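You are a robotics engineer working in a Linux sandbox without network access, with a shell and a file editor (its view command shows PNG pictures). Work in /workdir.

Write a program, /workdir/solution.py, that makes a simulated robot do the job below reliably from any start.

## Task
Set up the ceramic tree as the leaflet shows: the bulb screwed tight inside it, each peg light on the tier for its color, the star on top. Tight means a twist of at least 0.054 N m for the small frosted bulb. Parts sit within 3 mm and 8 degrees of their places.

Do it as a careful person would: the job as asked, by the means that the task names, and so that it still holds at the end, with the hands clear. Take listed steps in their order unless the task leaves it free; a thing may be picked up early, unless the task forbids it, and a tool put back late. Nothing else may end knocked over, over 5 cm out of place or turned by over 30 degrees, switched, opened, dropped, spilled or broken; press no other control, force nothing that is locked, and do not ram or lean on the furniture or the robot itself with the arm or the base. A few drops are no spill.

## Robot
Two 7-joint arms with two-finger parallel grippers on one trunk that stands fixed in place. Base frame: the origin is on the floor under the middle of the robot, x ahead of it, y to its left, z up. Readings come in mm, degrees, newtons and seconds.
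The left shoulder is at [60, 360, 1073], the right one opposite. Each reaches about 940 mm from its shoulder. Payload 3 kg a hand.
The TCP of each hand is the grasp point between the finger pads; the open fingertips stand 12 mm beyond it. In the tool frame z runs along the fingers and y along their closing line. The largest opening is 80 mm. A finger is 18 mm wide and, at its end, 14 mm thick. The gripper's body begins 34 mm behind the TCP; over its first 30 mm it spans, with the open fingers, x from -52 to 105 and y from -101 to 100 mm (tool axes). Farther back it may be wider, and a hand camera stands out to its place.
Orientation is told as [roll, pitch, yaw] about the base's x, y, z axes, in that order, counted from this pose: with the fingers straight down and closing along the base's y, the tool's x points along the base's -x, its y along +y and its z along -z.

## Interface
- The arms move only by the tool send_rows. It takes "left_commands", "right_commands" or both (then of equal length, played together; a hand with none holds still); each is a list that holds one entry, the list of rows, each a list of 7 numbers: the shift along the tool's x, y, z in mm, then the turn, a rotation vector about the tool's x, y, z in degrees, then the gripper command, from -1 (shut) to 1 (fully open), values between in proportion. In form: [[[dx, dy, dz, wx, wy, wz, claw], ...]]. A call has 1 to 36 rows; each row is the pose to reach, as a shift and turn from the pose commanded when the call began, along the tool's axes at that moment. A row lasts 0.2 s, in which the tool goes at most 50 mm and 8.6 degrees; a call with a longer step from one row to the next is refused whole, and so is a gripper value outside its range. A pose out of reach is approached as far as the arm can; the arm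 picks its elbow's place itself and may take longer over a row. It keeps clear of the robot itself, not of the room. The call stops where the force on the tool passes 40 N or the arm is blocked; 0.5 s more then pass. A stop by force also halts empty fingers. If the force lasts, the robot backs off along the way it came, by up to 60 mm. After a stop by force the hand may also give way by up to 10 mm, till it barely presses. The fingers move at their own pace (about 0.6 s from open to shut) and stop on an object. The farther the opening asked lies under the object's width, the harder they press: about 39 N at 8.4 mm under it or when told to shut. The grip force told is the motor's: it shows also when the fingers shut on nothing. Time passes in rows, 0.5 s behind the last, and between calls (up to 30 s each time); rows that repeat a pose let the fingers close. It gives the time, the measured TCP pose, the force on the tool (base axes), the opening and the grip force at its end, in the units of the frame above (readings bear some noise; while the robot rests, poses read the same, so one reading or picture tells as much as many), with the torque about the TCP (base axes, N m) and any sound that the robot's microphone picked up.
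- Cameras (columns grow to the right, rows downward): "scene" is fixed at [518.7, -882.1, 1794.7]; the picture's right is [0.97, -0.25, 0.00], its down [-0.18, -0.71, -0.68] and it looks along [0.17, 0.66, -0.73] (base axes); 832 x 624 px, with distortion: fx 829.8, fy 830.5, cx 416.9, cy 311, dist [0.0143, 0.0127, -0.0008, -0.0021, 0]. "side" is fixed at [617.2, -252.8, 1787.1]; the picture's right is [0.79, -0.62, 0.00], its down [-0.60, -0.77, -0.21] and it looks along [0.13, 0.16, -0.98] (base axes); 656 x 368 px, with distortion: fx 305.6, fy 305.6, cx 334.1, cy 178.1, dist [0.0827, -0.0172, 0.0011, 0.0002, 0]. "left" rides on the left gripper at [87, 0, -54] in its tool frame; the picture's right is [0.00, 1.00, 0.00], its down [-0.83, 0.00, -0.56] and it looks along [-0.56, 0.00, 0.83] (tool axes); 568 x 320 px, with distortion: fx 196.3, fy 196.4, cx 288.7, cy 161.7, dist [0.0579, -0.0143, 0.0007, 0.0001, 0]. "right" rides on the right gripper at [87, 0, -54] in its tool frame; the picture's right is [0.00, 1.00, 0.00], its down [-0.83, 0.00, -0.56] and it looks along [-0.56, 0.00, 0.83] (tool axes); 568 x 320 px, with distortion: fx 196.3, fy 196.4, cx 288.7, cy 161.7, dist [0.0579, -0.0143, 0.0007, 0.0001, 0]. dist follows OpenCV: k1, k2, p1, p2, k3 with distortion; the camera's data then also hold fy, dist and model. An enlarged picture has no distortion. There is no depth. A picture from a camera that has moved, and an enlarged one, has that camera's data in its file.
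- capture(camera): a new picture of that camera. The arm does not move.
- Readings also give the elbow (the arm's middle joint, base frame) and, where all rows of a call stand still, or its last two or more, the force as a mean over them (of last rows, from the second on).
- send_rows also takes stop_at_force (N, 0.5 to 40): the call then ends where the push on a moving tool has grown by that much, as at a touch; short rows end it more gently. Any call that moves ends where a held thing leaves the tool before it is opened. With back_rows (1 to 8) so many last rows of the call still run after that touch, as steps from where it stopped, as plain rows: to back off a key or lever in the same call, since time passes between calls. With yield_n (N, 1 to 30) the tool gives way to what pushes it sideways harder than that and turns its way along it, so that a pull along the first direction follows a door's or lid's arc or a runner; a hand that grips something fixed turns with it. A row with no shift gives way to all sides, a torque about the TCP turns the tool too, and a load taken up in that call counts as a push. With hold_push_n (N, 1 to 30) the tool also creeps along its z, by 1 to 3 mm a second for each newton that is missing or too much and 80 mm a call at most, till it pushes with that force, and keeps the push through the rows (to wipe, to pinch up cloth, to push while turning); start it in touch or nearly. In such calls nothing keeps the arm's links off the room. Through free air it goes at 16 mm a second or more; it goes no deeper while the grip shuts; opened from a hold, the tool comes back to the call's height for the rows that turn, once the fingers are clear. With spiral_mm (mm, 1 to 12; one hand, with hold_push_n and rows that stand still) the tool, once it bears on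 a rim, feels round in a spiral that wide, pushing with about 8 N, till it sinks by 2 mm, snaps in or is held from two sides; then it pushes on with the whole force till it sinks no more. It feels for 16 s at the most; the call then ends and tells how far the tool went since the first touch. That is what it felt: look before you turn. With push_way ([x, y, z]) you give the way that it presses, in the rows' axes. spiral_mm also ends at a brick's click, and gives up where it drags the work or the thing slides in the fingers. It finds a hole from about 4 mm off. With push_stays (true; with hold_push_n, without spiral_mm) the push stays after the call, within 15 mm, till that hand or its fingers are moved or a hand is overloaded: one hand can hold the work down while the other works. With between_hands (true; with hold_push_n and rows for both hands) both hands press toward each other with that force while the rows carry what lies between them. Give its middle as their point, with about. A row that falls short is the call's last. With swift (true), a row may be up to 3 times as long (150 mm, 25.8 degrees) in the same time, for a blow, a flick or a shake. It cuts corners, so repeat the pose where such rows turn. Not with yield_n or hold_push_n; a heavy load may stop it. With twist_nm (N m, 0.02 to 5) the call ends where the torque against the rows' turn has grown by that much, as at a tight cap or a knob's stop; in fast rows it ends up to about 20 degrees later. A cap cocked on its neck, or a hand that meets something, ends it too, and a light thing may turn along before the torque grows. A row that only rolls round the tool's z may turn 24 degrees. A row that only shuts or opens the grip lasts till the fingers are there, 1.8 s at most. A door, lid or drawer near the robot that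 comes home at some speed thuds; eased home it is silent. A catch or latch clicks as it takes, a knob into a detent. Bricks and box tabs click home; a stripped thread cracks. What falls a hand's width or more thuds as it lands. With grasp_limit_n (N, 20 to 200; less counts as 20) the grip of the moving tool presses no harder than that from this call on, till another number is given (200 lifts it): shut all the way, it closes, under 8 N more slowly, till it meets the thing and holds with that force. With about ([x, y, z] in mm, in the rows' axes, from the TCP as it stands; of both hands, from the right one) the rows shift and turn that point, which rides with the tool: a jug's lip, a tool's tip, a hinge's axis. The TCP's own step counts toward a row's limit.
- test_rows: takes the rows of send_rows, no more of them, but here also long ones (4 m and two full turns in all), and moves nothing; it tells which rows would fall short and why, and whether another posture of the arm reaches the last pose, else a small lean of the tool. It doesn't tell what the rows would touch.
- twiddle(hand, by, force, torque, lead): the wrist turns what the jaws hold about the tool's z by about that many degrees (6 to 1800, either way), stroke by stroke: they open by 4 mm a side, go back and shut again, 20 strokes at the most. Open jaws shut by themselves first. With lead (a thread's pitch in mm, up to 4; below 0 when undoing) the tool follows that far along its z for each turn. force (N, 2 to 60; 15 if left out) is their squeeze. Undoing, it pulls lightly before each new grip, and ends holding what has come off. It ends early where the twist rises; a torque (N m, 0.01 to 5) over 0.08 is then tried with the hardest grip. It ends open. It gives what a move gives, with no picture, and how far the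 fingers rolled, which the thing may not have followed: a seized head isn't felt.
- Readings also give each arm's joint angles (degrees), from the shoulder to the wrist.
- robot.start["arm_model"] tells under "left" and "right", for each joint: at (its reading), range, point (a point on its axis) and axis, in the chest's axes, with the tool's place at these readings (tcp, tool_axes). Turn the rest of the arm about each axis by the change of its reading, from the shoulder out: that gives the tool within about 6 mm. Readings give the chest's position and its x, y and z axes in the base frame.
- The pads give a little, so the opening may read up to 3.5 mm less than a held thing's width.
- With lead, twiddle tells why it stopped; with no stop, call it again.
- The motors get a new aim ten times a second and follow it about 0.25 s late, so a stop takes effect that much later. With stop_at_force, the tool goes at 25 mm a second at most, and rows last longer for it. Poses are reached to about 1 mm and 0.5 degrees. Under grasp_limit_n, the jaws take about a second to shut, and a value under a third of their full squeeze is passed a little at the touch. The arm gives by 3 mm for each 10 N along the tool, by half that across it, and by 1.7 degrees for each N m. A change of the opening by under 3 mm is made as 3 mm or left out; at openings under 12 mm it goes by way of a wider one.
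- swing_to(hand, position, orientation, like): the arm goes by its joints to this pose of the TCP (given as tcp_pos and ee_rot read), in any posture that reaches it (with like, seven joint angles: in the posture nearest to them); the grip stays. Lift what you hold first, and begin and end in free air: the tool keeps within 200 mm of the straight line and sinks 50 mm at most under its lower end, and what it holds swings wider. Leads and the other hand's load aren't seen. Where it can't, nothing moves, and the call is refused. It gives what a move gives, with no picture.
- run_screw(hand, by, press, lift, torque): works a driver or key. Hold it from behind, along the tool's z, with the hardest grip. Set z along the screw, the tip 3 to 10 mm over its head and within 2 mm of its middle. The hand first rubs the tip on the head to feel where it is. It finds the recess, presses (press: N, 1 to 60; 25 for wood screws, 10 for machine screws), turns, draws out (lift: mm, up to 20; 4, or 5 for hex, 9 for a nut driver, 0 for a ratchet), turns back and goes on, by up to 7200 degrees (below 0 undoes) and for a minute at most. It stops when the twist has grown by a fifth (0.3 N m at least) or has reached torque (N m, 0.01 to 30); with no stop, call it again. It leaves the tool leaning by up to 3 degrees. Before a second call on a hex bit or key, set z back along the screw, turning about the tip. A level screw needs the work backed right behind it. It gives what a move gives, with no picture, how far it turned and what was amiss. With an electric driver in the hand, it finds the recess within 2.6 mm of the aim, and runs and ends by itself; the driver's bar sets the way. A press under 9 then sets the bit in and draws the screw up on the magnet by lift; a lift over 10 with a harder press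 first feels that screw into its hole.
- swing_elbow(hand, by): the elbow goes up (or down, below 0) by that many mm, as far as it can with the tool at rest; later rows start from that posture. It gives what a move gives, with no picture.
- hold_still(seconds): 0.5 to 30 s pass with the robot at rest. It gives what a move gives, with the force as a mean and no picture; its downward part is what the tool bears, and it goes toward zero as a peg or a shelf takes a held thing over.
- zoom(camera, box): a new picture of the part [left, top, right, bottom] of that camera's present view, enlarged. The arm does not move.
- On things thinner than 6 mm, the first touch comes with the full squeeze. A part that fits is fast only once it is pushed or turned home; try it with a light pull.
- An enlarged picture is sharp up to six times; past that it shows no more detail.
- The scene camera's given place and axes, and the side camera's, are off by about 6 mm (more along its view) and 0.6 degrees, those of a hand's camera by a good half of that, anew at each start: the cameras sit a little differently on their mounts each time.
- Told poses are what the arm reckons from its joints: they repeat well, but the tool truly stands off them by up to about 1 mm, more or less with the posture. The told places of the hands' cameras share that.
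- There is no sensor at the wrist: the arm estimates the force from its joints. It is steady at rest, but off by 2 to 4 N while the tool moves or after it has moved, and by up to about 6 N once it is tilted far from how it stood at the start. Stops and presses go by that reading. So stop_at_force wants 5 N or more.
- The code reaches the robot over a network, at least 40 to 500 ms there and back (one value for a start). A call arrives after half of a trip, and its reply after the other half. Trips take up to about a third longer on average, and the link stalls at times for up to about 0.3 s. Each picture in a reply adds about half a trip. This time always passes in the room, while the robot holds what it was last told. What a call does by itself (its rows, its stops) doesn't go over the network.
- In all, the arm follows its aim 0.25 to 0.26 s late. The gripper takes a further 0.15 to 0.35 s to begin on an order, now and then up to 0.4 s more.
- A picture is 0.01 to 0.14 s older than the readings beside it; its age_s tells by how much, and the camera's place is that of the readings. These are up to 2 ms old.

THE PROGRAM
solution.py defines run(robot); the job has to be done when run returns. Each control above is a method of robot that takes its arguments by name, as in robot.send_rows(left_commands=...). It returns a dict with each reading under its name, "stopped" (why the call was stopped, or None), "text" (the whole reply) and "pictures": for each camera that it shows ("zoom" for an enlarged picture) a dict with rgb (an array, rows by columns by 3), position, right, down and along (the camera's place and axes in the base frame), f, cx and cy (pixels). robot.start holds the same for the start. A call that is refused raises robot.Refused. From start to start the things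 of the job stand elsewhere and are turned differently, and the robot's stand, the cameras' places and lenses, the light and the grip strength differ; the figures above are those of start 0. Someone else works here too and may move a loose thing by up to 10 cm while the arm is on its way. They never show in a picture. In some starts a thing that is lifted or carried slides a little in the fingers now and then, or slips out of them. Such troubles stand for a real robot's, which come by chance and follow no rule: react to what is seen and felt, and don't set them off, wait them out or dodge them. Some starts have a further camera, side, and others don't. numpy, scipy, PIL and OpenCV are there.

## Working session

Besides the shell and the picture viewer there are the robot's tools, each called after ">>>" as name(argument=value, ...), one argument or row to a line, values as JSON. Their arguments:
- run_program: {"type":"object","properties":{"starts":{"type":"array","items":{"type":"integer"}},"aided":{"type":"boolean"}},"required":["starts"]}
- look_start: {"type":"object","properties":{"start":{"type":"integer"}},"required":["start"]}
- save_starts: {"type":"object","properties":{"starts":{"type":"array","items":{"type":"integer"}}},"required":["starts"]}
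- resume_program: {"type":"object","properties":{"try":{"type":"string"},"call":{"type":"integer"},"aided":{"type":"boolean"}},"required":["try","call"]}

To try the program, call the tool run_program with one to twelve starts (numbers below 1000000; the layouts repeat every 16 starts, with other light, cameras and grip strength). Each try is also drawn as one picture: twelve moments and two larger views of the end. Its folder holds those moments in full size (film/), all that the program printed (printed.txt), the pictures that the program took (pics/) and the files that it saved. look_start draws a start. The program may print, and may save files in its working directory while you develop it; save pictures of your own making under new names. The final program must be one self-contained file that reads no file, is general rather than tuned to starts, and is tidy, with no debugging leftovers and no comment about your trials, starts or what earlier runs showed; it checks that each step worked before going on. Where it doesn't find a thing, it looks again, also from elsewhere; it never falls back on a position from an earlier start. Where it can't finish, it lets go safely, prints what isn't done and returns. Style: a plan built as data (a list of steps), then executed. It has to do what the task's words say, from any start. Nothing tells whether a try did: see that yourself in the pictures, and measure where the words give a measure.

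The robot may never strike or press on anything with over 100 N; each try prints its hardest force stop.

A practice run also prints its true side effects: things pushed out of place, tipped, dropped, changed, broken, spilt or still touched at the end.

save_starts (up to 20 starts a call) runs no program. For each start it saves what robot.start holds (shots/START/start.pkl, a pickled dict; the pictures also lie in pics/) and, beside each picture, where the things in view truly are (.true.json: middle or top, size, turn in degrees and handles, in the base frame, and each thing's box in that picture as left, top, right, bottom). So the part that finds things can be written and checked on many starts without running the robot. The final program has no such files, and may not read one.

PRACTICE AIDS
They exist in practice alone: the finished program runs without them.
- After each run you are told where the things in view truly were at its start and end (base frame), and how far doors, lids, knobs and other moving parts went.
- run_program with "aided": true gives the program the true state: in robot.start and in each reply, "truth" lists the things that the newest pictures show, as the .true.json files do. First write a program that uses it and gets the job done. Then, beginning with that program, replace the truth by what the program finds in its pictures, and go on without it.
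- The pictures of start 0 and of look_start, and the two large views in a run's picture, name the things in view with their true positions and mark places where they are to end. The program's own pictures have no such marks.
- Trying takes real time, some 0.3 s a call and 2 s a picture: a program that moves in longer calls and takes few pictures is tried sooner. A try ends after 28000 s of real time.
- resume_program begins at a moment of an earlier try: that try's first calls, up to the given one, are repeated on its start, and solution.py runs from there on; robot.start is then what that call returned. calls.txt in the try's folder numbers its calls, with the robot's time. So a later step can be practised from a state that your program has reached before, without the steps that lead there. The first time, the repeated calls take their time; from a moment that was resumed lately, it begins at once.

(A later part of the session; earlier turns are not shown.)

View /workdir/tmp/scenes2.png

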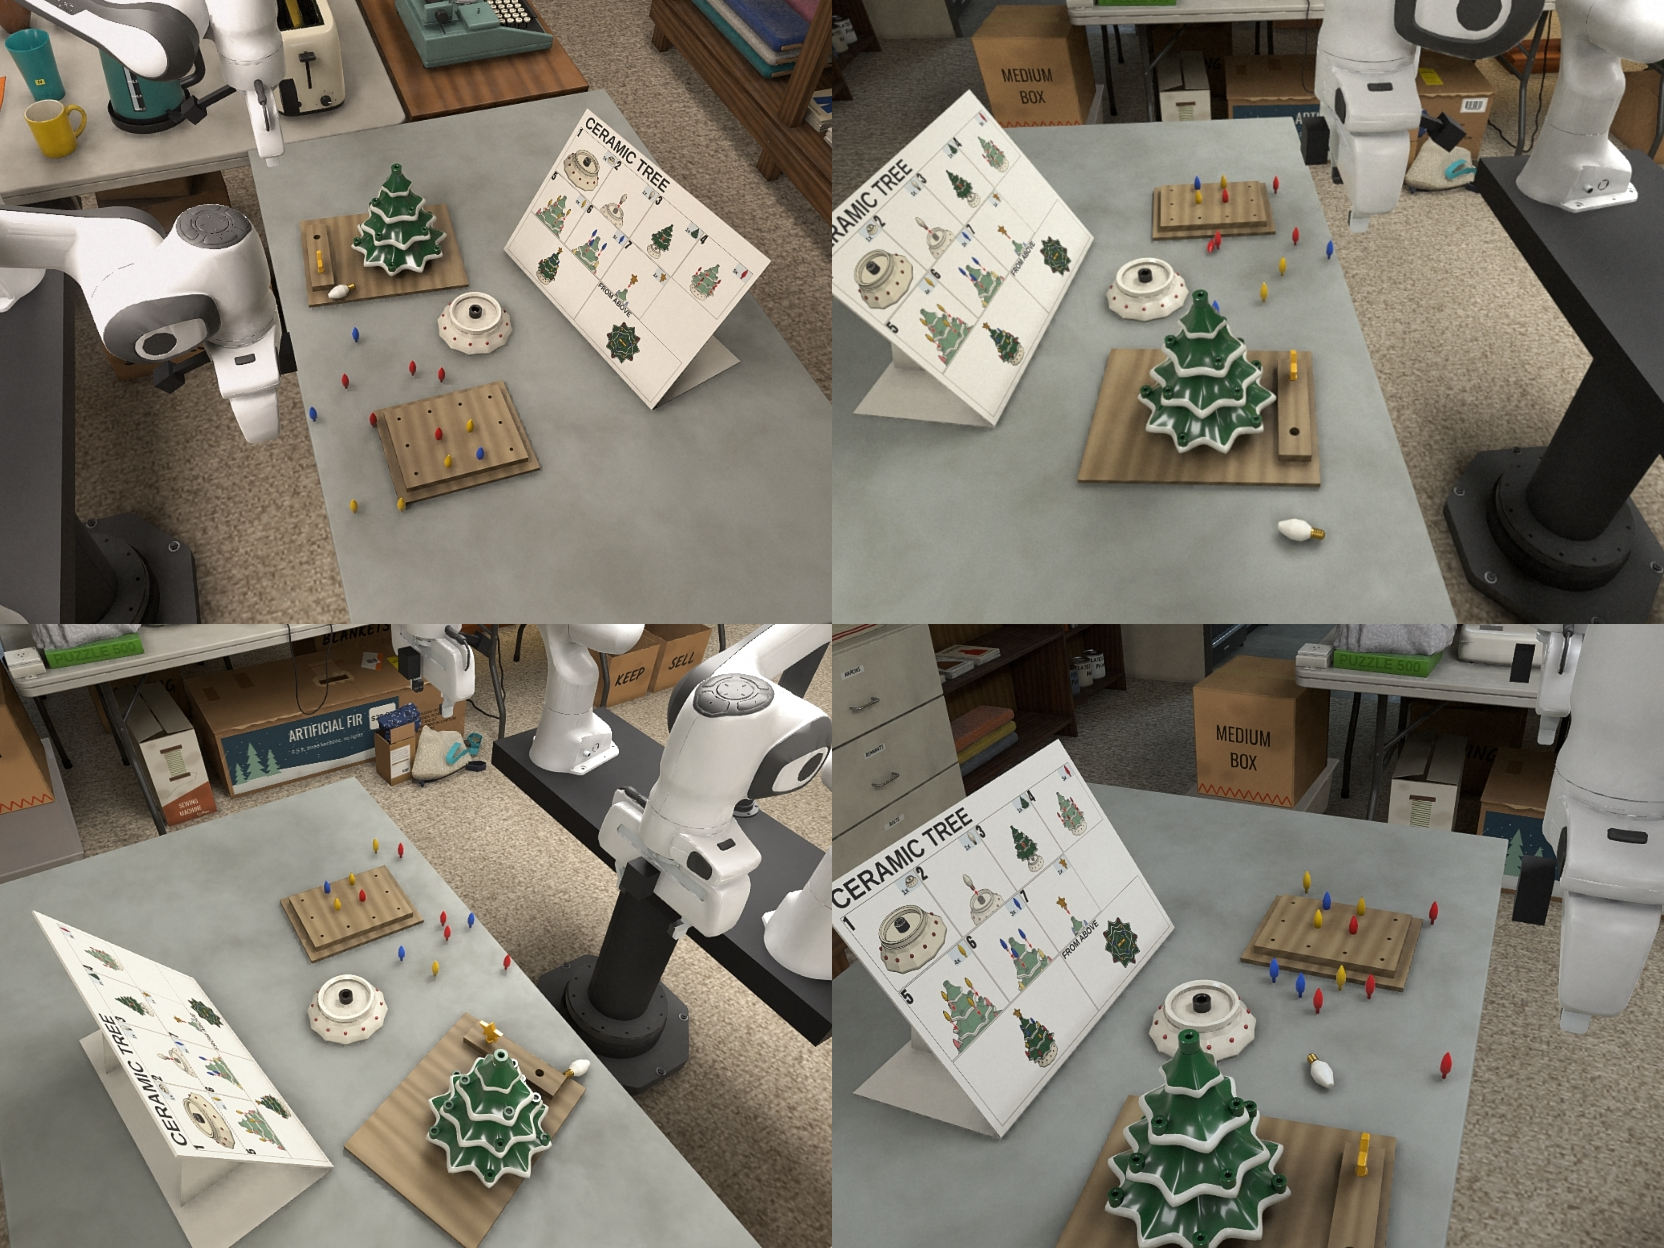

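>>> look_start(
  start=5,
)

```text
clock: 0.0
left_tcp_pos: [483.7, 307.3, 1097.1]
left_ee_rot: [0.0, 0.0, 0.0]
left_contact_force: [0.0, 0.0, 0.0]
left_ft_torque: [0.0, 0.0, 0.0]
left_width: 80.0
left_gripper_force: 0.1
left_joint angles: [3.0, -22.2, 3.8, 137.9, 1.6, 64.3, 5.8]
left_elbow: [16.0, 357.2, 1397.0]
right_tcp_pos: [564.9, -136.3, 1003.0]
right_ee_rot: [0.0, 0.0, 0.0]
right_contact_force: [0.0, 0.0, 0.0]
right_ft_torque: [0.0, 0.0, 0.0]
right_width: 80.0
right_gripper_force: 0.0
right_joint angles: [19.1, 5.1, 4.8, 122.7, -0.6, 52.2, 24.3]
right_elbow: [162.2, -316.9, 1380.0]
chest position: [-0.1, -0.2, 1073.1]
chest axes: [[1.0, 0.0, 0.0], [0.0, 1.0, 0.0], [0.0, 0.0, 1.0]]
pictures: runs/002_start5/pics/000_scene.png, runs/002_start5/pics/000_right.png, runs/002_start5/pics/000_left.png, runs/002_start5/pics/000_side.png
```

```bash
cd /workdir; cat > solution.py <<'EOF'
import numpy as np
from PIL import Image
def run(robot):
    print([m for m in dir(robot) if not m.startswith('_')])
    print(robot.start['truth'][:2])
    for i,b in enumerate([[0,110,300,440],[0,280,140,400],[130,130,260,260],[130,230,290,350],[140,350,360,600],[260,330,390,420],[340,470,400,530],[430,350,510,440],[290,420,350,480],[0,200,150,320]]):
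        r=robot.zoom(camera='scene',box=b)
        p=r['pictures']['zoom']
        print(b,{k:(v if k!='rgb' else v.shape) for k,v in p.items()}, r['clock'] if 'clock' in r else None)
    print(r['text'])
    r=robot.capture(camera='left'); print(r['text'], r.keys())
    r=robot.zoom(camera='left',box=[234,100,334,200]); print(r['text']); p=r['pictures']['zoom'];print({k:(v if k!='rgb' else v.shape) for k,v in p.items()})
    r=robot.zoom(camera='left',box=[0,0,568,320]); print(r['text']); p=r['pictures']['zoom'];print({k:(v if k!='rgb' else v.shape) for k,v in p.items()})
    r=robot.send_rows(left_commands=[[[0,0,-10,0,0,0,1]]]); print(r['text'], r.keys(), r['pictures'].keys())
    r=robot.test_rows(left_commands=[[[-500,0,100,0,0,0,1]]]); print(r)
EOF
```

```text
(no output)
```

>>> run_program(
  starts=[5],
  aided=true,
)

```text
start 5: the program ran to its end; ended at 3 s after 15 calls; force stops 0; side effects: none; picture: runs/003_start5/film.png
truly, at the start (base frame, mm): white tree stand middle [820.0, 117.0, 774.0], turned 165.0 degrees; green ceramic tree middle [781.0, 361.0, 857.0], turned 3.0 degrees; red peg light middle [872.0, -47.0, 769.0], turned -28.0 degrees; red peg light middle [886.0, -77.0, 769.0], turned 19.0 degrees; red peg light middle [614.0, -217.0, 769.0], turned 109.0 degrees; red peg light middle [725.0, -120.0, 780.0], turned 180.0 degrees; red peg light middle [623.0, 143.0, 769.0], turned 80.0 degrees; yellow peg light middle [667.0, 69.0, 769.0], turned -135.0 degrees; yellow peg light middle [775.0, -120.0, 780.0], turned 180.0 degrees; yellow peg light middle [580.0, -113.0, 769.0], turned -132.0 degrees; yellow peg light middle [725.0, -170.0, 780.0], turned -180.0 degrees; blue peg light middle [692.0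, -223.0, 769.0], turned -127.0 degrees; blue peg light middle [620.0, 76.0, 769.0], turned 33.0 degrees; blue peg light middle [775.0, -170.0, 780.0], turned -180.0 degrees; gold tree star middle [668.0, 319.0, 791.0], turned -86.0 degrees; small frosted bulb middle [769.0, 240.0, 761.0], turned 45.0 degrees
truly, at the end (base frame, mm): white tree stand middle [820.0, 117.0, 774.0], turned 165.0 degrees; green ceramic tree middle [781.0, 361.0, 857.0], turned 3.0 degrees; red peg light middle [872.0, -47.0, 769.0], turned -28.0 degrees; red peg light middle [886.0, -77.0, 769.0], turned 19.0 degrees; red peg light middle [614.0, -217.0, 769.0], turned 109.0 degrees; red peg light middle [725.0, -120.0, 780.0], turned 180.0 degrees; red peg light middle [623.0, 143.0, 769.0], turned 80.0 degrees; yellow peg light middle [667.0, 69.0, 769.0], turned -135.0 degrees; yellow peg light middle [775.0, -120.0, 780.0], turned 180.0 degrees; yellow peg light middle [580.0, -113.0, 769.0], turned -132.0 degrees; yellow peg light middle [725.0, -170.0, 780.0], turned -180.0 degrees; blue peg light middle [692.0, -223.0, 769.0], turned -127.0 degrees; blue peg light middle [620.0, 76.0, 769.0], turned 33.0 degrees; blue peg light middle [775.0, -170.0, 780.0], turned -180.0 degrees; gold tree star middle [668.0, 319.0, 791.0], turned -86.0 degrees; small frosted bulb middle [769.0, 240.0, 761.0], turned 45.0 degrees
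nd would fall short': 'row 1 (row 1: the arm is stretched; short by 140.0 mm and 0.0 degrees; no clear posture reaches the last pose from here)', 'truth': [{'name': 'white tree stand', 'centre': [820.0, 117.0, 774.0], 'size': [132.0, 132.0, 48.0], 'yaw': 165.0, 'tilt': 0, 'foot_top_z': [750.0, 798.0]}, {'name': 'green ceramic tree', 'centre': [781.0, 361.0, 857.0], 'size': [172.0, 166.0, 197.0], 'yaw': 3.0, 'tilt': 0, 'foot_top_z': [759.0, 956.0]}, {'name': 'red peg light', 'centre': [872.0, -47.0, 769.0], 'size': [12.0, 12.0, 39.0], 'yaw': -28.0, 'tilt': 0, 'foot_top_z': [750.0, 789.0]}, {'name': 'red peg light', 'centre': [886.0, -77.0, 769.0], 'size': [12.0, 12.0, 39.0], 'yaw': 19.0, 'tilt': 0, 'foot_top_z': [750.0, 789.0]}, {'name': 'red peg light', 'centre': [614.0, -217.0, 769.0], 'size': [12.0, 12.0, 39.0], 'yaw': 109.0, 'tilt': 0, 'foot_top_z': [750.0, 789.0]}, {'name': 'red peg light', 'centre': [725.0, -120.0, 780.0], 'size': [12.0, 12.0, 39.0], 'yaw': 180.0, 'tilt': 0, 'foot_top_z': [761.0, 800.0]}, {'name': 'red peg light', 'centre': [623.0, 143.0, 769.0], 'size': [12.0, 12.0, 39.0], 'yaw': 80.0, 'tilt': 0, 'foot_top_z': [750.0, 789.0]}, {'name': 'yellow peg light', 'centre': [667.0, 69.0, 769.0], 'size': [12.0, 12.0, 39.0], 'yaw': -135.0, 'tilt': 0, 'foot_top_z': [750.0, 789.0]}, {'name': 'yellow peg light', 'centre': [775.0, -120.0, 780.0], 'size': [12.0, 12.0, 39.0], 'yaw': 180.0, 'tilt': 0, 'foot_top_z': [761.0, 800.0]}, {'name': 'yellow peg light', 'centre': [580.0, -113.0, 769.0], 'size': [12.0, 12.0, 39.0], 'yaw': -132.0, 'tilt': 0, 'foot_top_z': [750.0, 789.0]}, {'name': 'yellow peg light', 'centre': [725.0, -170.0, 780.0], 'size': [12.0, 12.0, 39.0], 'yaw': -180.0, 'tilt': 0, 'foot_top_z': [761.0, 800.0]}, {'name': 'blue peg light', 'centre': [692.0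, -223.0, 769.0], 'size': [12.0, 12.0, 39.0], 'yaw': -127.0, 'tilt': 0, 'foot_top_z': [750.0, 789.0]}, {'name': 'blue peg light', 'centre': [620.0, 76.0, 769.0], 'size': [12.0, 12.0, 39.0], 'yaw': 33.0, 'tilt': 0, 'foot_top_z': [750.0, 789.0]}, {'name': 'blue peg light', 'centre': [775.0, -170.0, 780.0], 'size': [12.0, 12.0, 39.0], 'yaw': -180.0, 'tilt': 0, 'foot_top_z': [761.0, 800.0]}, {'name': 'gold tree star', 'centre': [668.0, 319.0, 791.0], 'size': [42.0, 12.0, 59.0], 'yaw': -86.0, 'tilt': 0, 'foot_top_z': [762.0, 821.0]}, {'name': 'small frosted bulb', 'centre': [769.0, 240.0, 761.0], 'size': [22.0, 22.0, 53.0], 'yaw': 45.0, 'tilt': 90, 'foot_top_z': [750.0, 772.0]}], 'pictures': {}}
```

```bash
cd /workdir/runs/003_start5; ls -R . | head -70; cut -c1-600 printed.txt; cat calls.txt | cut -c1-200
```

```text
.:
calls.txt
film
film.png
pics
printed.txt
solution.py

./film:
00_0s.png
01_0s.png
02_0s.png
03_0s.png
04_0s.png
05_0s.png
06_3s.png
07_3s.png
08_3s.png
09_3s.png
10_3s.png
11_3s.png

./pics:
000_left.json
000_left.png
000_right.json
000_right.png
000_scene.json
000_scene.png
000_side.json
000_side.png
001_zoom.json
001_zoom.png
002_zoom.json
002_zoom.png
003_zoom.json
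003_zoom.png
004_zoom.json
004_zoom.png
005_zoom.json
005_zoom.png
006_zoom.json
006_zoom.png
007_zoom.json
007_zoom.png
008_zoom.json
008_zoom.png
009_zoom.json
009_zoom.png
010_zoom.json
010_zoom.png
011_left.json
011_left.png
012_zoom.json
012_zoom.png
013_zoom.json
013_zoom.png
['Refused', 'start']
[{'name': 'white tree stand', 'centre': [820.0, 117.0, 774.0], 'size': [132.0, 132.0, 48.0], 'yaw': 165.0, 'tilt': 0, 'foot_top_z': [750.0, 798.0]}, {'name': 'green ceramic tree', 'centre': [781.0, 361.0, 857.0], 'size': [172.0, 166.0, 197.0], 'yaw': 3.0, 'tilt': 0, 'foot_top_z': [759.0, 956.0]}]
[0, 110, 300, 440] {'position': array([ 446.9,  807.1, 1362.3]), 'right': array([-0.9369, -0.3495,  0.    ]), 'down': array([-0.186 ,  0.4985, -0.8467]), 'along': array([ 0.296 , -0.7933, -0.532 ]), 'f': 1421.2, 'cx': 794.2, 'cy': 381.7, 'age_s': 0.049, 'rgb': (627, 832, 3)} None
[0, 280, 140, 400] {'position': array([ 446.9,  807.1, 1362.3]), 'right': array([-0.9369, -0.3495,  0.    ]), 'down': array([-0.186 ,  0.4985, -0.8467]), 'along': array([ 0.296 , -0.7933, -0.532 ]), 'f': 3913.8, 'cx': 2187.3, 'cy': 161.4, 'age_s': 0.026, 'rgb': (627, 832, 3)} None
[130, 130, 260, 260] {'position': array([ 446.9,  807.1, 1362.3]), 'right': array([-0.9369, -0.3495,  0.    ]), 'down': array([-0.186 ,  0.4985, -0.8467]), 'along': array([ 0.296 , -0.7933, -0.532 ]), 'f': 3606.6, 'cx': 1484.6, 'cy': 872.1, 'age_s': 0.049, 'rgb': (627, 832, 3)} None
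[130, 230, 290, 350] {'position': array([ 446.9,  807.1, 1362.3]), 'right': array([-0.9369, -0.3495,  0.    ]), 'down': array([-0.186 ,  0.4985, -0.8467]), 'along': array([ 0.296 , -0.7933, -0.532 ]), 'f': 3903.7, 'cx': 1495.3, 'cy': 423.0, 'age_s': 0.026, 'rgb': (627, 832, 3)} None
[140, 350, 360, 600] {'position': array([ 446.9,  807.1, 1362.3]), 'right': array([-0.9369, -0.3495,  0.    ]), 'down': array([-0.186 ,  0.4985, -0.8467]), 'along': array([ 0.296 , -0.7933, -0.532 ]), 'f': 1875.8, 'cx': 833.8, 'cy': -98.1, 'age_s': 0.04, 'rgb': (627, 832, 3)} None
[260, 330, 390, 420] {'position': array([ 446.9,  807.1, 1362.3]), 'right': array([-0.9369, -0.3495,  0.    ]), 'down': array([-0.186 ,  0.4985, -0.8467]), 'along': array([ 0.296 , -0.7933, -0.532 ]), 'f': 4781.4, 'cx': 1004.1, 'cy': -96.6, 'age_s': 0.04, 'rgb': (627, 832, 3)} None
[340, 470, 400, 530] {'position': array([ 446.9,  807.1, 1362.3]), 'right': array([-0.9369, -0.3495,  0.    ]), 'down': array([-0.186 ,  0.4985, -0.8467]), 'along': array([ 0.296 , -0.7933, -0.532 ]), 'f': 7801.4, 'cx': 905.2, 'cy': -1661.1, 'age_s': 0.03, 'rgb': (627, 832, 3)} None
[430, 350, 510, 440] {'position': array([ 446.9,  807.1, 1362.3]), 'right': array([-0.9369, -0.3495,  0.    ]), 'down': array([-0.186 ,  0.4985, -0.8467]), 'along': array([ 0.296 , -0.7933, -0.532 ]), 'f': 5196.3, 'cx': 45.3, 'cy': -271.5, 'age_s': 0.054, 'rgb': (627, 832, 3)} None
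[290, 420, 350, 480] {'position': array([ 446.9,  807.1, 1362.3]), 'right': array([-0.9369, -0.3495,  0.    ]), 'down': array([-0.186 ,  0.4985, -0.8467]), 'along': array([ 0.296 , -0.7933, -0.532 ]), 'f': 7801.4, 'cx': 1428.0, 'cy': -1138.8, 'age_s': 0.054, 'rgb': (627, 832, 3)} None
[0, 200, 150, 320] {'position': array([ 446.9,  807.1, 1362.3]), 'right': array([-0.9369, -0.3495,  0.    ]), 'down': array([-0.186 ,  0.4985, -0.8467]), 'along': array([ 0.296 , -0.7933, -0.532 ]), 'f': 3913.8, 'cx': 2187.3, 'cy': 579.2, 'age_s': 0.035, 'rgb': (627, 832, 3)} None
5.25 times; it has an f, cx and cy of its own
taken dict_keys(['stopped', 'text', 'taken', 'truth', 'pictures'])
3.21 times; it has an f, cx and cy of its own
{'position': array([ 396.4,  305.6, 1151.5]), 'right': array([-1.3e-03,  1.0e+00, -2.0e-04]), 'down': array([0.8259, 0.0012, 0.5638]), 'along': array([ 5.638e-01,  6.000e-04, -8.259e-01]), 'f': 629.7, 'cx': 298.8, 'cy': 196.6, 'age_s': 0.017, 'rgb': (319, 568, 3)}
1.03 times; it has an f, cx and cy of its own
{'position': array([ 396.4,  305.6, 1151.5]), 'right': array([-1.3e-03,  1.0e+00, -1.0e-04]), 'down': array([0.8259, 0.0011, 0.5638]), 'along': array([ 5.638e-01,  6.000e-04, -8.259e-01]), 'f': 202.1, 'cx': 286.9, 'cy': 161.1, 'age_s': 0.031, 'rgb': (319, 568, 3)}
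clock: 3.3
left_tcp_pos: [483.4, 307.2, 1107.3]
left_ee_rot: [0.0, 0.0, 0.0]
left_contact_force: [1.4, -0.3, 0.0]
left_ft_torque: [0.21, 0.04, -0.13]
left_width: 80.0
left_gripper_force: 0.0
left_joint angles: [3.0, -22.7, 3.7, 136.8, 1.6, 65.9, 5.8]
left_elbow: [14.1, 357.2, 1396.0]
right_tcp_pos: [565.0, -136.3, 1003.0]
right_ee_rot: [0.0, 0.0, 0.0]
right_contact_force: [0.0, 0.1, -0.1]
right_ft_torque: [-0.03, -0.02, -0.01]
right_width: 80.0
right_gripper_force: 0.1
right_joint angles: [19.1, 5.1, 4.8, 122.7, -0.6, 52.2, 24.3]
right_elbow: [162.2, -316.9, 1380.0]
left joints allow a turn about the tool's z of: [270.0, -120.0]
chest position: [0.0, -0.2, 1073.1]
chest axes: [[1.0, 0.0, -0.0001], [0.0, 1.0, 0.0], [0.0001, 0.0, 1.0]] dict_keys(['stopped', 'text', 'clock', 'left_tcp_pos', 'left_ee_rot', 'left_contact_force', 'left_ft_torque', 'left_width', 'left_gripper_force', 'left_joint angles', 'left_elbow', 'right_tcp_pos', 'right_ee_rot', 'right_contact_force', 'right_ft_torque', 'right_width', 'right_gripper_force', 'right_joint angles', 'right_elbow', "left joints allow a turn about the tool's z of", 'chest position', 'chest axes', 'truth', 'pictures']) dict_keys([])
{'stopped': None, 'text': 'left hand would fall short: row 1 (row 1: the arm is stretched; short by 140.0 mm and 0.0 degrees; no clear posture reaches the last pose from here)', 'left hand would fall short': 'row 1 (row 1: the arm is stretched; short by 140.0 mm and 0.0 degrees; no clear posture reaches the last pose from here)', 'truth': [{'name': 'white tree stand', 'centre': [820.0, 117.0, 774.0], 'size': [132.0, 132.0, 48.0], 'yaw': 165.0, 'tilt': 0, 'foot_top_z': [750.0, 798.0]}, {'name': 'green ceramic tree', 'centre': [781.0, 361.0, 857.0], 'size': [172.0, 166.0, 197.0], 'yaw': 3.0, 'ti
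1 0.1 s zoom
2 0.3 s zoom
3 0.5 s zoom
4 0.7 s zoom
5 0.9 s zoom
6 1.1 s zoom
7 1.3 s zoom
8 1.5 s zoom
9 1.7 s zoom
10 1.8 s zoom
11 2.0 s capture
12 2.2 s zoom
13 2.4 s zoom
14 3.3 s send_rows
15 3.4 s test_rows
```

```bash
cd /workdir; cat > mont.py <<'EOF'
import sys
from PIL import Image, ImageDraw
def mont(files,out,cols=2,scale=1.0,label=True):
    ims=[Image.open(f).convert('RGB') for f in files]
    ims=[i.resize((int(i.width*scale),int(i.height*scale)),Image.LANCZOS) for i in ims]
    w=max(i.width for i in ims);h=max(i.height for i in ims)
    rows=(len(ims)+cols-1)//cols
    W=Image.new('RGB',(w*cols,h*rows))
    for k,i in enumerate(ims):
        if label:
            d=ImageDraw.Draw(i); t=files[k].split('/')[-1]; d.rectangle([0,0,7*len(t),12],fill=(0,0,0)); d.text((2,0),t,fill=(255,255,0))
        W.paste(i,((k%cols)*w,(k//cols)*h))
    W.save(out)
if __name__=='__main__':
    mont(sys.argv[4:],sys.argv[1],int(sys.argv[2]),float(sys.argv[3]))
EOF
P=runs/003_start5/pics; python3 mont.py tmp/m.png 2 1 $P/001_zoom.png $P/002_zoom.png $P/003_zoom.png $P/004_zoom.png; python3 mont.py tmp/m2.png 2 1 $P/005_zoom.png $P/006_zoom.png $P/007_zoom.png $P/008_zoom.png
```

```text
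(no output)
```

View /workdir/tmp/m.png

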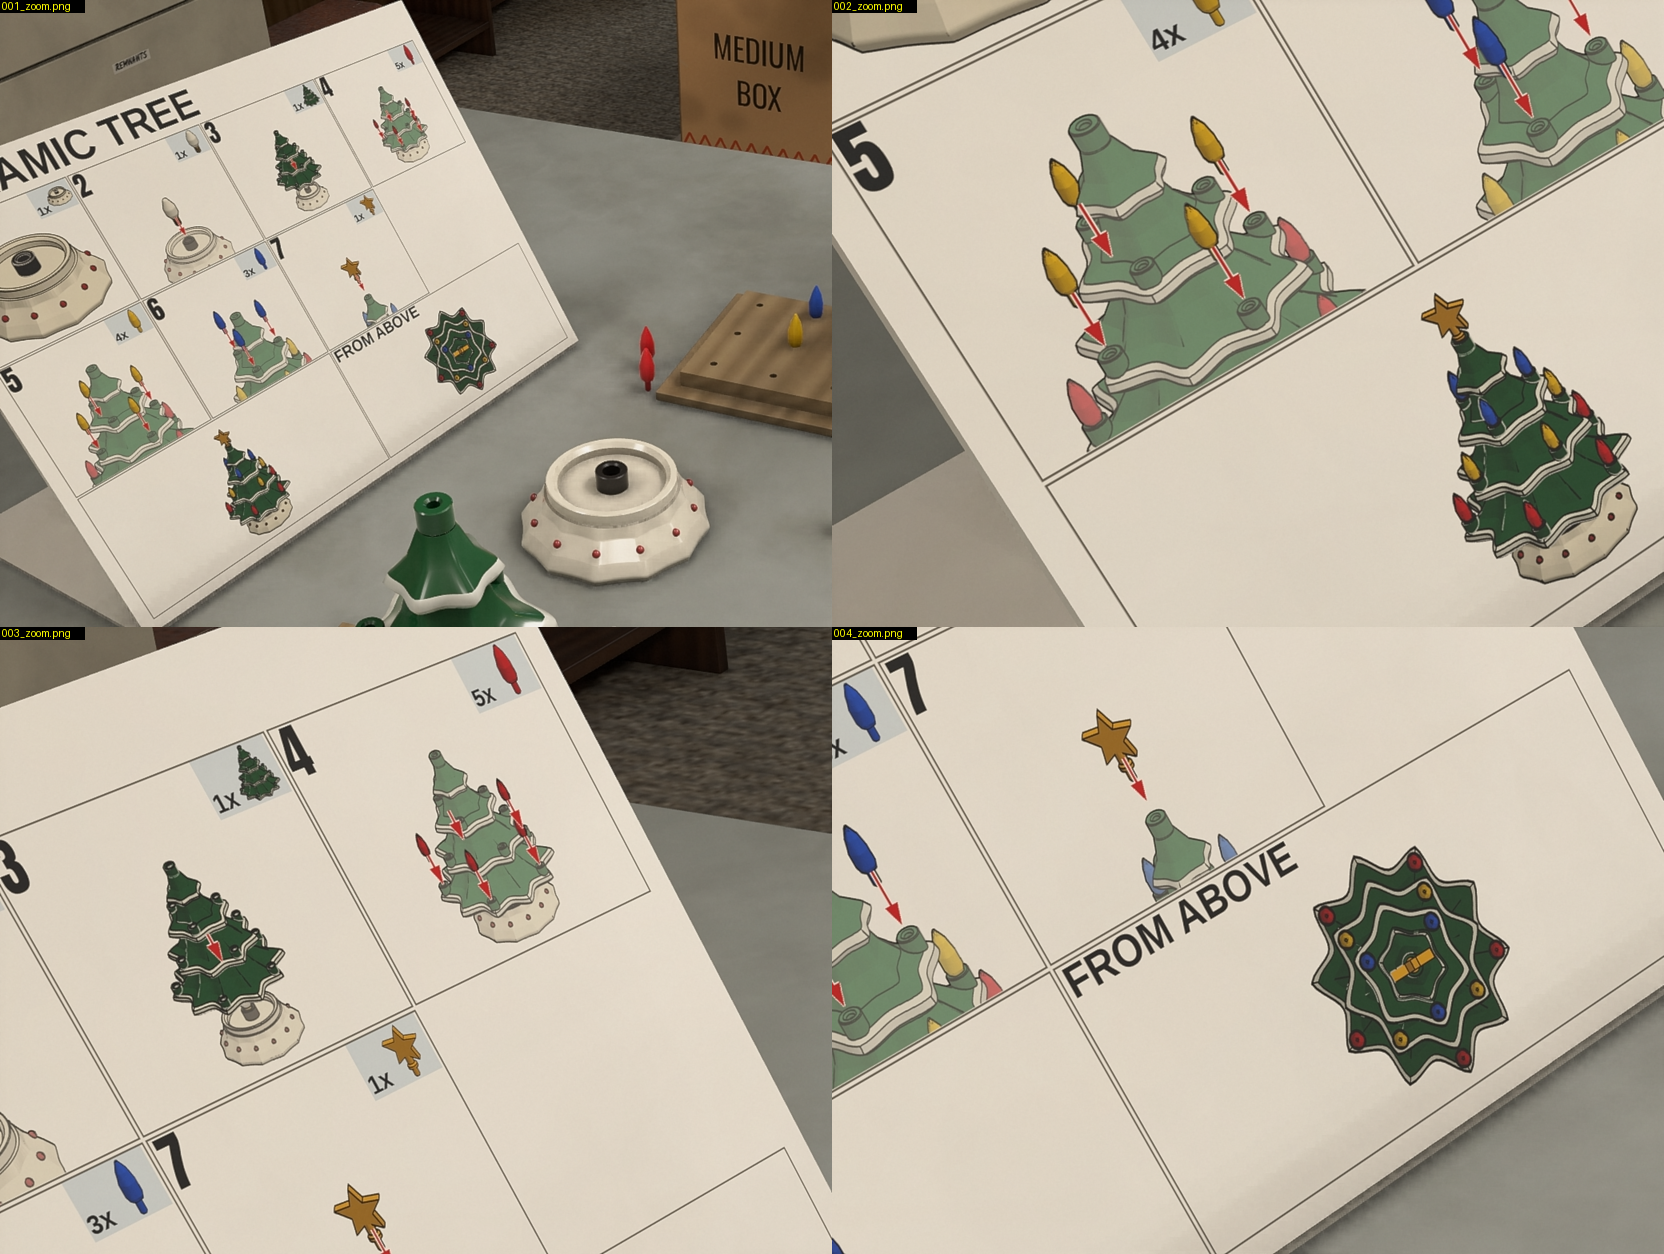

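View /workdir/tmp/m2.png

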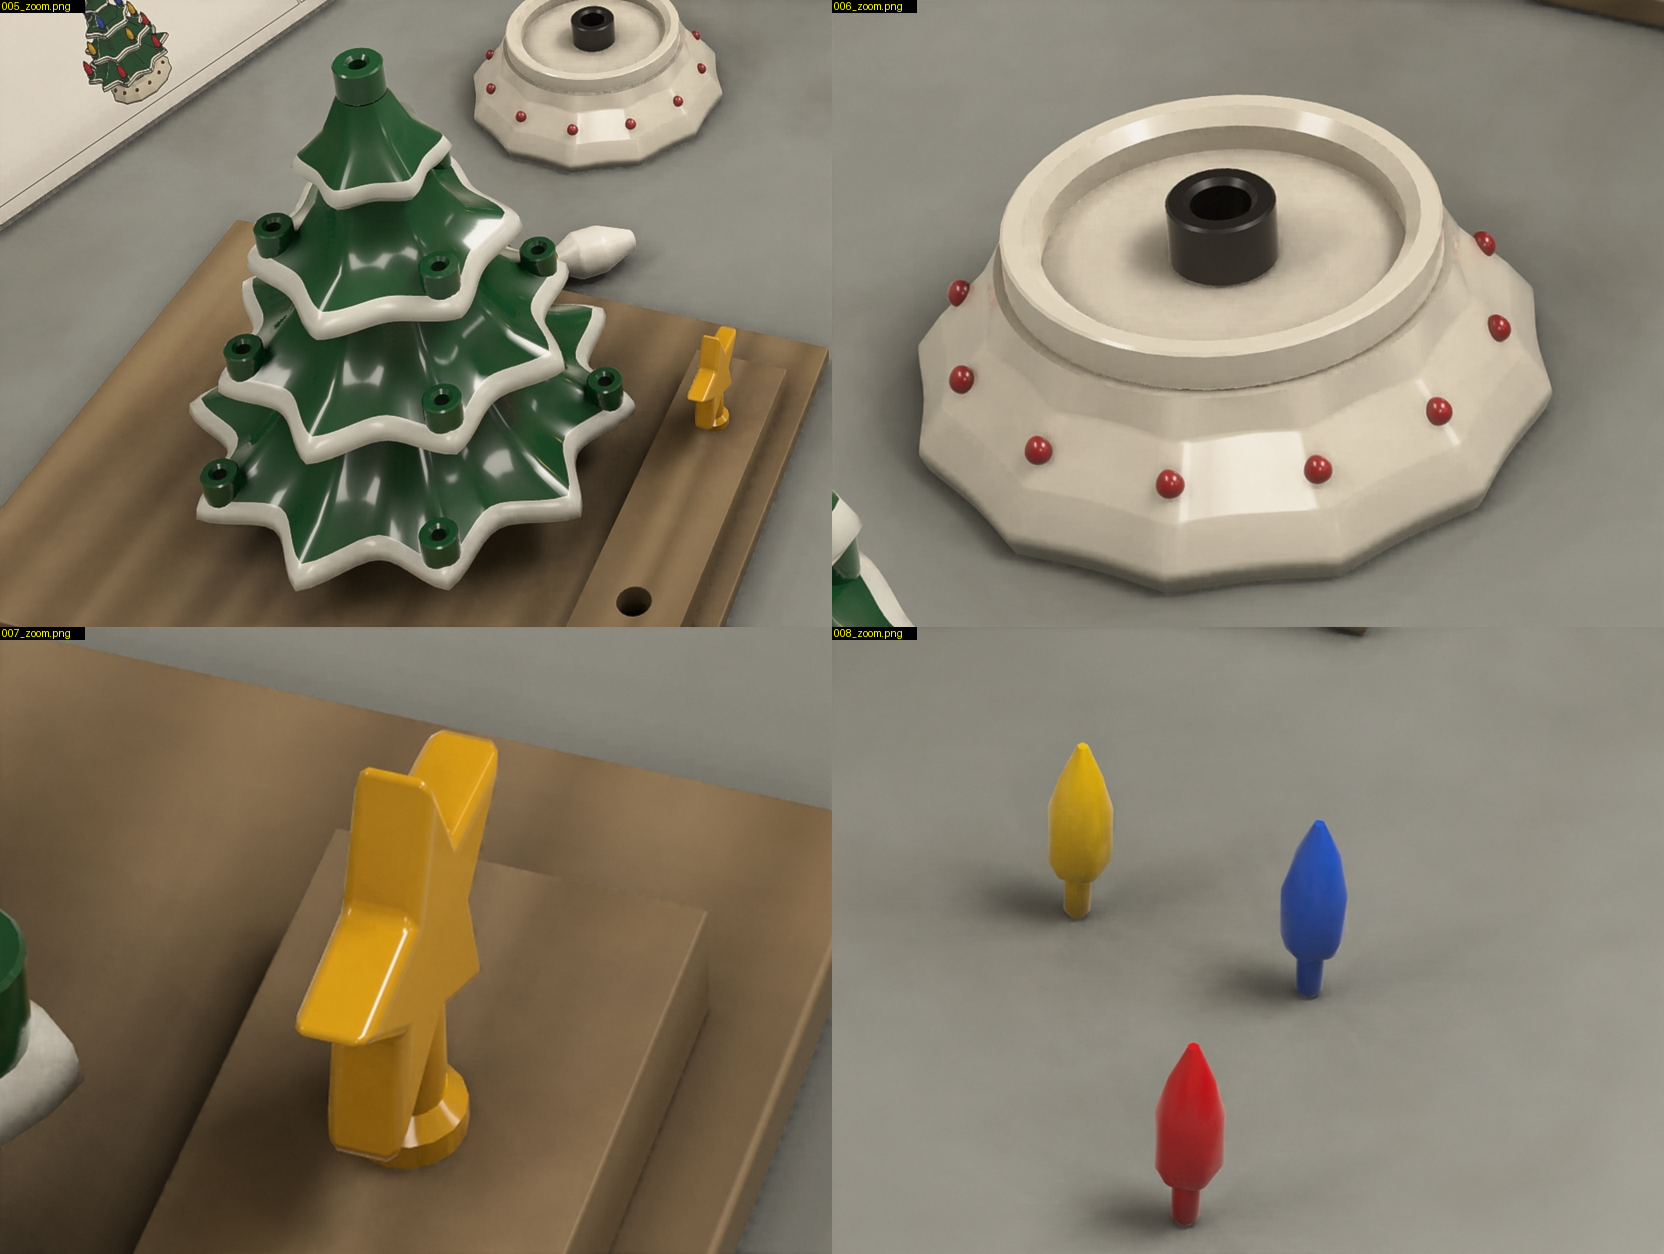

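```bash
cd /workdir; cat > base.py <<'EOF'
import numpy as np, pickle, cv2
from scipy.spatial.transform import Rotation as Rot
R0=np.diag([-1.,1.,-1.])
def e2R(e): return Rot.from_euler('xyz',e,degrees=True).as_matrix()@R0
def R2e(R): return Rot.from_matrix(R@R0).as_euler('xyz',degrees=True)
def unit(v): v=np.asarray(v,float); return v/np.linalg.norm(v)
def Rz(a): return Rot.from_euler('z',a,degrees=True).as_matrix()
def Ry(a): return Rot.from_euler('y',a,degrees=True).as_matrix()
def Rx(a): return Rot.from_euler('x',a,degrees=True).as_matrix()
def camR(p): return np.array([p['right'],p['down'],p['along']],float).T
def proj(p,X):
    X=np.atleast_2d(np.asarray(X,float)); c=(X-np.array(p['position']))@camR(p)
    x=c[:,0]/c[:,2];y=c[:,1]/c[:,2]
    if 'dist' in p:
        k1,k2,p1,p2,k3=p['dist'];r2=x*x+y*y;s=1+k1*r2+k2*r2*r2
        x,y=x*s+2*p1*x*y+p2*(r2+2*x*x),y*s+p1*(r2+2*y*y)+2*p2*x*y
    return np.c_[x*p['f']+p['cx'],y*p.get('fy',p['f'])+p['cy']]
def ray(p,uv):
    uv=np.atleast_2d(np.asarray(uv,float))
    K=np.array([[p['f'],0,p['cx']],[0,p.get('fy',p['f']),p['cy']],[0,0,1]])
    n=cv2.undistortPoints(uv.reshape(-1,1,2),K,np.array(p.get('dist',np.zeros(5)),float)).reshape(-1,2)
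    d=np.c_[n,np.ones(len(n))]@camR(p).T
    return d/np.linalg.norm(d,axis=1)[:,None]
class Bot:
    def __init__(s,robot):
        s.r=robot; s.last=robot.start; s.claw={h:s.last[h+'_width']/40-1 for h in('left','right')}; s.log=[]; s.full=dict(robot.start['pictures'])
    def pose(s,h): return np.array(s.last[h+'_tcp_pos'],float),e2R(s.last[h+'_ee_rot'])
    def keep(s,r):
        if 'clock' in r: s.last=r
        if r.get('stopped'): print('STOP',r['stopped'])
        return r
    def go(s,h,p=None,R=None,w=None,step=40,turn=8,hold=0,**k):
        p0,Ra=s.pose(h)
        p=p0 if p is None else np.array(p,float); R=Ra if R is None else R
        if w is not None: s.claw[h]=w/40-1
        d=Ra.T@(p-p0); rv=Rot.from_matrix(Ra.T@R).as_rotvec(degrees=True)
        n=int(max(1,np.ceil(np.linalg.norm(d)/step),np.ceil(np.linalg.norm(rv)/turn)))
        m=min(n,36-hold)
        rows=[[*(d*min(i,m)/n),*(rv*min(i,m)/n),s.claw[h]] for i in range(1,m+1+hold)]
        r=s.keep(s.r.send_rows(**{h+'_commands':[[[float(x) for x in q] for q in rows]]},**k))
        if m<n and not r.get('stopped'): return s.go(h,p,R,w,step,turn,hold,**k)
        return r
    def swing(s,h,p,R,like=None):
        k={} if like is None else {'like':[float(x) for x in like]}
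        return s.keep(s.r.swing_to(hand=h,position=[float(x) for x in p],orientation=[float(x) for x in R2e(R)],**k))
    def shot(s,cam,box=None,tag=''):
        r=s.r.capture(camera=cam) if box is None else s.r.zoom(camera=cam,box=[int(round(b)) for b in box])
        p=r['pictures'][cam if box is None else 'zoom']
        if box is None: s.full[cam]=p
        s.log.append(dict(tag=tag,cam=cam,box=box,pic=p,state={k:v for k,v in s.last.items() if k not in('pictures','text')},truth=r.get('truth')))
        return p
    def campic(s,cam):
        p=dict(s.full[cam])
        if cam in('left','right'):
            t,R=s.pose(cam); p['position']=t+R@[87,0,-54]
            p['right']=R@[0,1,0];p['down']=R@[-.8266,0,-.5628];p['along']=R@[-.5628,0,.8266]
        return p
    def zoom_at(s,cam,X,size,tag=''):
        p=s.campic(cam); u,v=proj(p,X)[0]; H,W=p['rgb'].shape[:2]
        d=(np.array(X)-p['position'])@np.array(p['along']); hh=max(size*p['f']/d/2,H/12); hw=hh*W/H
        hh=min(hh,H/2);hw=min(hw,W/2)
        u=np.clip(u,hw,W-hw);v=np.clip(v,hh,H-hh)
        return s.shot(cam,[u-hw,v-hh,u+hw,v+hh],tag)
    def show(s,h,t=''):
        r=s.last; print(t,h,r['clock'],r[h+'_tcp_pos'],r[h+'_ee_rot'],'F',r[h+'_contact_force'],'T',r[h+'_ft_torque'],'w',r[h+'_width'],r[h+'_gripper_force'],'q',r[h+'_joint angles'])
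    def save(s): pickle.dump(s.log,open('log.pkl','wb'))
    def truth(s,name): return [t for t in s.last['truth'] if name in t['name']]
EOF
cat > p1.py <<'EOF'
def run(robot):
    b=Bot(robot)
    try:
        cam=robot.start['pictures']['scene']['position']
        b.go('right',[520,-380,1080])
        P=np.array([560,200,1090.]); d=unit(P-cam)
        z=unit(np.array([0,0,-1.])-d*(-d[2])); y=-d; x=np.cross(y,z); R=np.c_[x,y,z]
        for a,w in [(0,20),(90,20),(90,80),(180,20),(-90,20)]:
            Ra=R@Rz(a)
            try: b.swing('left',P,Ra)
            except robot.Refused as e: print('ref',a,e); continue
            b.go('left',P,Ra,w=w,hold=4); b.show('left',a)
            b.zoom_at('scene',P-80*z,260,f'g{a}_{w}')
            b.zoom_at('scene',P-20*z,110,f'g{a}_{w}')
        b.go('left',w=80,hold=2)
        T=np.array(b.truth('green')[0]['centre']); 
        b.swing('left',[560,300,1100],R0)
        for az,el in [(0,35),(50,35),(-50,35),(0,10),(0,60),(60,88),(-60,60),(-90,20),(90,20)]:
            al=np.array([np.cos(np.radians(az))*np.cos(np.radians(el)),np.sin(np.radians(az))*np.cos(np.radians(el)),-np.sin(np.radians(el))])
            C=T+[0,0,10]-al*(290 if el>50 else 270)
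            R=Rz(az)@Ry(-(90-el-34.25))@R0
            p=C-R@[87,0,-54]
            p0,_=b.pose('left'); 
            try:
                b.go('left',[p0[0],p0[1],1120]); b.swing('left',[p[0],p[1],max(1120,p[2])],R)
            except robot.Refused as e: print('ref',az,el,e); continue
            b.go('left',p,R); b.show('left',(az,el))
            b.zoom_at('left',T+[0,0,5],230,f't{az}_{el}')
            b.zoom_at('left',T+[0,0,55],110,f't{az}_{el}')
            b.zoom_at('left',T+[0,0,-45],110,f't{az}_{el}')
    finally: b.save()
EOF
cat base.py p1.py > solution.py
```

```text
(no output)
```

>>> run_program(
  starts=[5],
  aided=true,
)

```text
start 5: the program ran to its end; ended at 86 s after 73 calls; force stops 0; side effects: none; picture: runs/004_start5/film.png
truly, at the start (base frame, mm): white tree stand middle [820.0, 117.0, 774.0], turned 165.0 degrees; green ceramic tree middle [781.0, 361.0, 857.0], turned 3.0 degrees; red peg light middle [872.0, -47.0, 769.0], turned -28.0 degrees; red peg light middle [886.0, -77.0, 769.0], turned 19.0 degrees; red peg light middle [614.0, -217.0, 769.0], turned 109.0 degrees; red peg light middle [725.0, -120.0, 780.0], turned 180.0 degrees; red peg light middle [623.0, 143.0, 769.0], turned 80.0 degrees; yellow peg light middle [667.0, 69.0, 769.0], turned -135.0 degrees; yellow peg light middle [775.0, -120.0, 780.0], turned 180.0 degrees; yellow peg light middle [580.0, -113.0, 769.0], turned -132.0 degrees; yellow peg light middle [725.0, -170.0, 780.0], turned -180.0 degrees; blue peg light middle [692.0, -223.0, 769.0], turned -127.0 degrees; blue peg light middle [620.0, 76.0, 769.0], turned 33.0 degrees; blue peg light middle [775.0, -170.0, 780.0], turned -180.0 degrees; gold tree star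 middle [668.0, 319.0, 791.0], turned -86.0 degrees; small frosted bulb middle [769.0, 240.0, 761.0], turned 45.0 degrees
truly, at the end (base frame, mm): white tree stand middle [820.0, 117.0, 774.0], turned 165.0 degrees; green ceramic tree middle [781.0, 361.0, 857.0], turned 3.0 degrees; red peg light middle [872.0, -47.0, 769.0], turned -28.0 degrees; red peg light middle [886.0, -77.0, 769.0], turned 19.0 degrees; red peg light middle [614.0, -217.0, 769.0], turned 109.0 degrees; red peg light middle [725.0, -120.0, 780.0], turned 180.0 degrees; red peg light middle [623.0, 143.0, 769.0], turned 80.0 degrees; yellow peg light middle [667.0, 69.0, 769.0], turned -135.0 degrees; yellow peg light middle [775.0, -120.0, 780.0], turned 180.0 degrees; yellow peg light middle [580.0, -113.0, 769.0], turned -132.0 degrees; yellow peg light middle [725.0, -170.0, 780.0], turned -180.0 degrees; blue peg light middle [692.0, -223.0, 769.0], turned -127.0 degrees; blue peg light middle [620.0, 76.0, 769.0], turned 33.0 degrees; blue peg light middle [775.0, -170.0, 780.0], turned -180.0 degrees; gold tree star middle [668.0, 319.0, 791.0], turned -86.0 degrees; small frosted bulb middle [769.0, 240.0, 761.0], turned 45.0 degrees
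0 left 6.1 [560.3, 200.2, 1089.8] [23.8, -0.1, 10.4] F [2.7, 1.6, -0.7] T [-0.2, 0.15, 0.2] w 20.0 0.2 q [26.4, 3.2, -1.7, 110.9, -19.5, 80.6, 40.8]
90 left 11.0 [560.2, 200.0, 1089.9] [0.4, 23.8, -79.4] F [1.2, 0.4, 0.3] T [0.1, -0.01, 0.04] w 20.0 0.2 q [23.9, 3.1, 0.8, 111.1, -19.7, 80.4, -48.9]
90 left 13.9 [559.4, 200.0, 1090.1] [0.4, 23.8, -79.4] F [1.0, 0.5, 0.2] T [-0.05, 0.06, 0.0] w 80.0 0.0 q [23.9, 3.0, 0.8, 111.1, -19.7, 80.5, -48.9]
180 left 18.9 [559.7, 200.1, 1089.8] [-23.7, 0.1, -169.3] F [2.2, 0.5, 0.6] T [-0.04, 0.07, -0.01] w 20.2 0.1 q [21.5, 3.2, 3.3, 110.9, -19.6, 80.7, -138.7]
-90 left 24.9 [559.8, 199.9, 1090.1] [0.1, -23.8, 100.5] F [2.1, -0.1, -0.5] T [0.0, 0.08, 0.08] w 20.2 0.0 q [128.6, -35.7, -87.7, 107.5, -47.9, 98.3, -208.2]
(0, 35) left 36.7 [661.2, 361.4, 1001.5] [0.1, -20.6, -0.1] F [1.2, 0.5, 1.0] T [0.07, 0.01, -0.16] w 79.8 0.1 q [-13.1, 6.4, 13.0, 128.8, -3.2, 24.3, 2.1]
(50, 35) left 42.2 [702.9, 269.5, 1002.4] [0.2, -20.8, 49.7] F [1.2, 1.6, 1.1] T [-0.24, 0.17, -0.16] w 79.8 0.0 q [37.0, 18.9, -27.6, 110.0, -14.0, 43.9, 70.5]
(-50, 35) left 49.3 [703.9, 452.7, 1002.1] [0.2, -20.9, -50.5] F [0.4, 0.5, 0.8] T [-0.09, -0.16, 0.06] w 79.8 0.1 q [-36.5, 19.0, 27.0, 109.8, 14.2, 43.9, -71.5]
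(0, 10) left 55.5 [614.2, 361.5, 938.2] [0.4, -45.7, -0.3] F [1.6, -0.2, 0.7] T [-0.2, -0.1, 0.0] w 79.8 0.0 q [-95.8, -41.9, 102.4, 136.5, 126.3, 26.0, -92.3]
(0, 60) left 62.0 [718.7, 361.0, 1057.7] [-0.2, 4.3, 0.0] F [2.1, 0.2, -1.0] T [0.03, 0.03, 0.1] w 79.8 0.1 q [5.8, 23.0, -7.2, 88.3, 3.0, 73.2, -1.9]
ref 60 88 it found no way there; nothing moved
(-60, 60) left 67.8 [749.8, 414.3, 1057.9] [0.0, 4.0, -60.0] F [2.0, 1.9, 0.8] T [-0.26, 0.07, 0.17] w 79.8 0.0 q [-17.4, 29.0, 18.1, 80.9, -12.6, 73.7, -57.5]
(-90, 20) left 73.7 [780.1, 512.9, 966.3] [-0.2, -35.6, -90.2] F [1.6, -1.6, 0.4] T [-0.02, -0.07, 0.03] w 79.8 0.1 q [-41.2, 56.2, 37.7, 60.0, 3.6, 80.9, -106.2]
(90, 20) left 85.5 [781.4, 210.1, 967.7] [-0.1, -35.9, 90.3] F [1.5, 2.0, 1.6] T [-0.17, 0.0, -0.13] w 79.8 0.0 q [43.2, 57.6, -42.0, 60.2, -0.3, 80.5, 104.6]
```

```bash
cd /workdir; ls runs/004_start5; cat > g1.py <<'EOF'
from base import *
from PIL import Image, ImageDraw
L=pickle.load(open('runs/004_start5/log.pkl','rb'))
outs=[]
for i in [0,1,4,5,6,7]:
    e=L[i];p=e['pic'];t=np.array(e['state']['left_tcp_pos']);R=e2R(e['state']['left_ee_rot'])
    im=Image.fromarray(p['rgb']);d=ImageDraw.Draw(im)
    ax=0 if e['tag'].startswith(('g0','g180')) else 1
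    st=20 if i%2==0 else 10
    for a in range(-140,141,st):
        for z in range(-220,41,st):
            X=np.zeros(3);X[ax]=a;X[2]=z
            u,v=proj(p,t+R@X)[0]; d.ellipse([u-1,v-1,u+1,v+1],fill=(255,0,0))
            if a==0 or z==0: d.text((u+2,v),str(a or z),fill=(255,255,0))
    im.save(f'tmp/g{i}.png');outs.append(f'tmp/g{i}.png')
from mont import mont
mont(outs[:4],'tmp/m.png');mont(outs[4:],'tmp/m2.png')
EOF
python3 g1.py
```

```text
calls.txt
film
film.png
log.pkl
pics
printed.txt
solution.py
```

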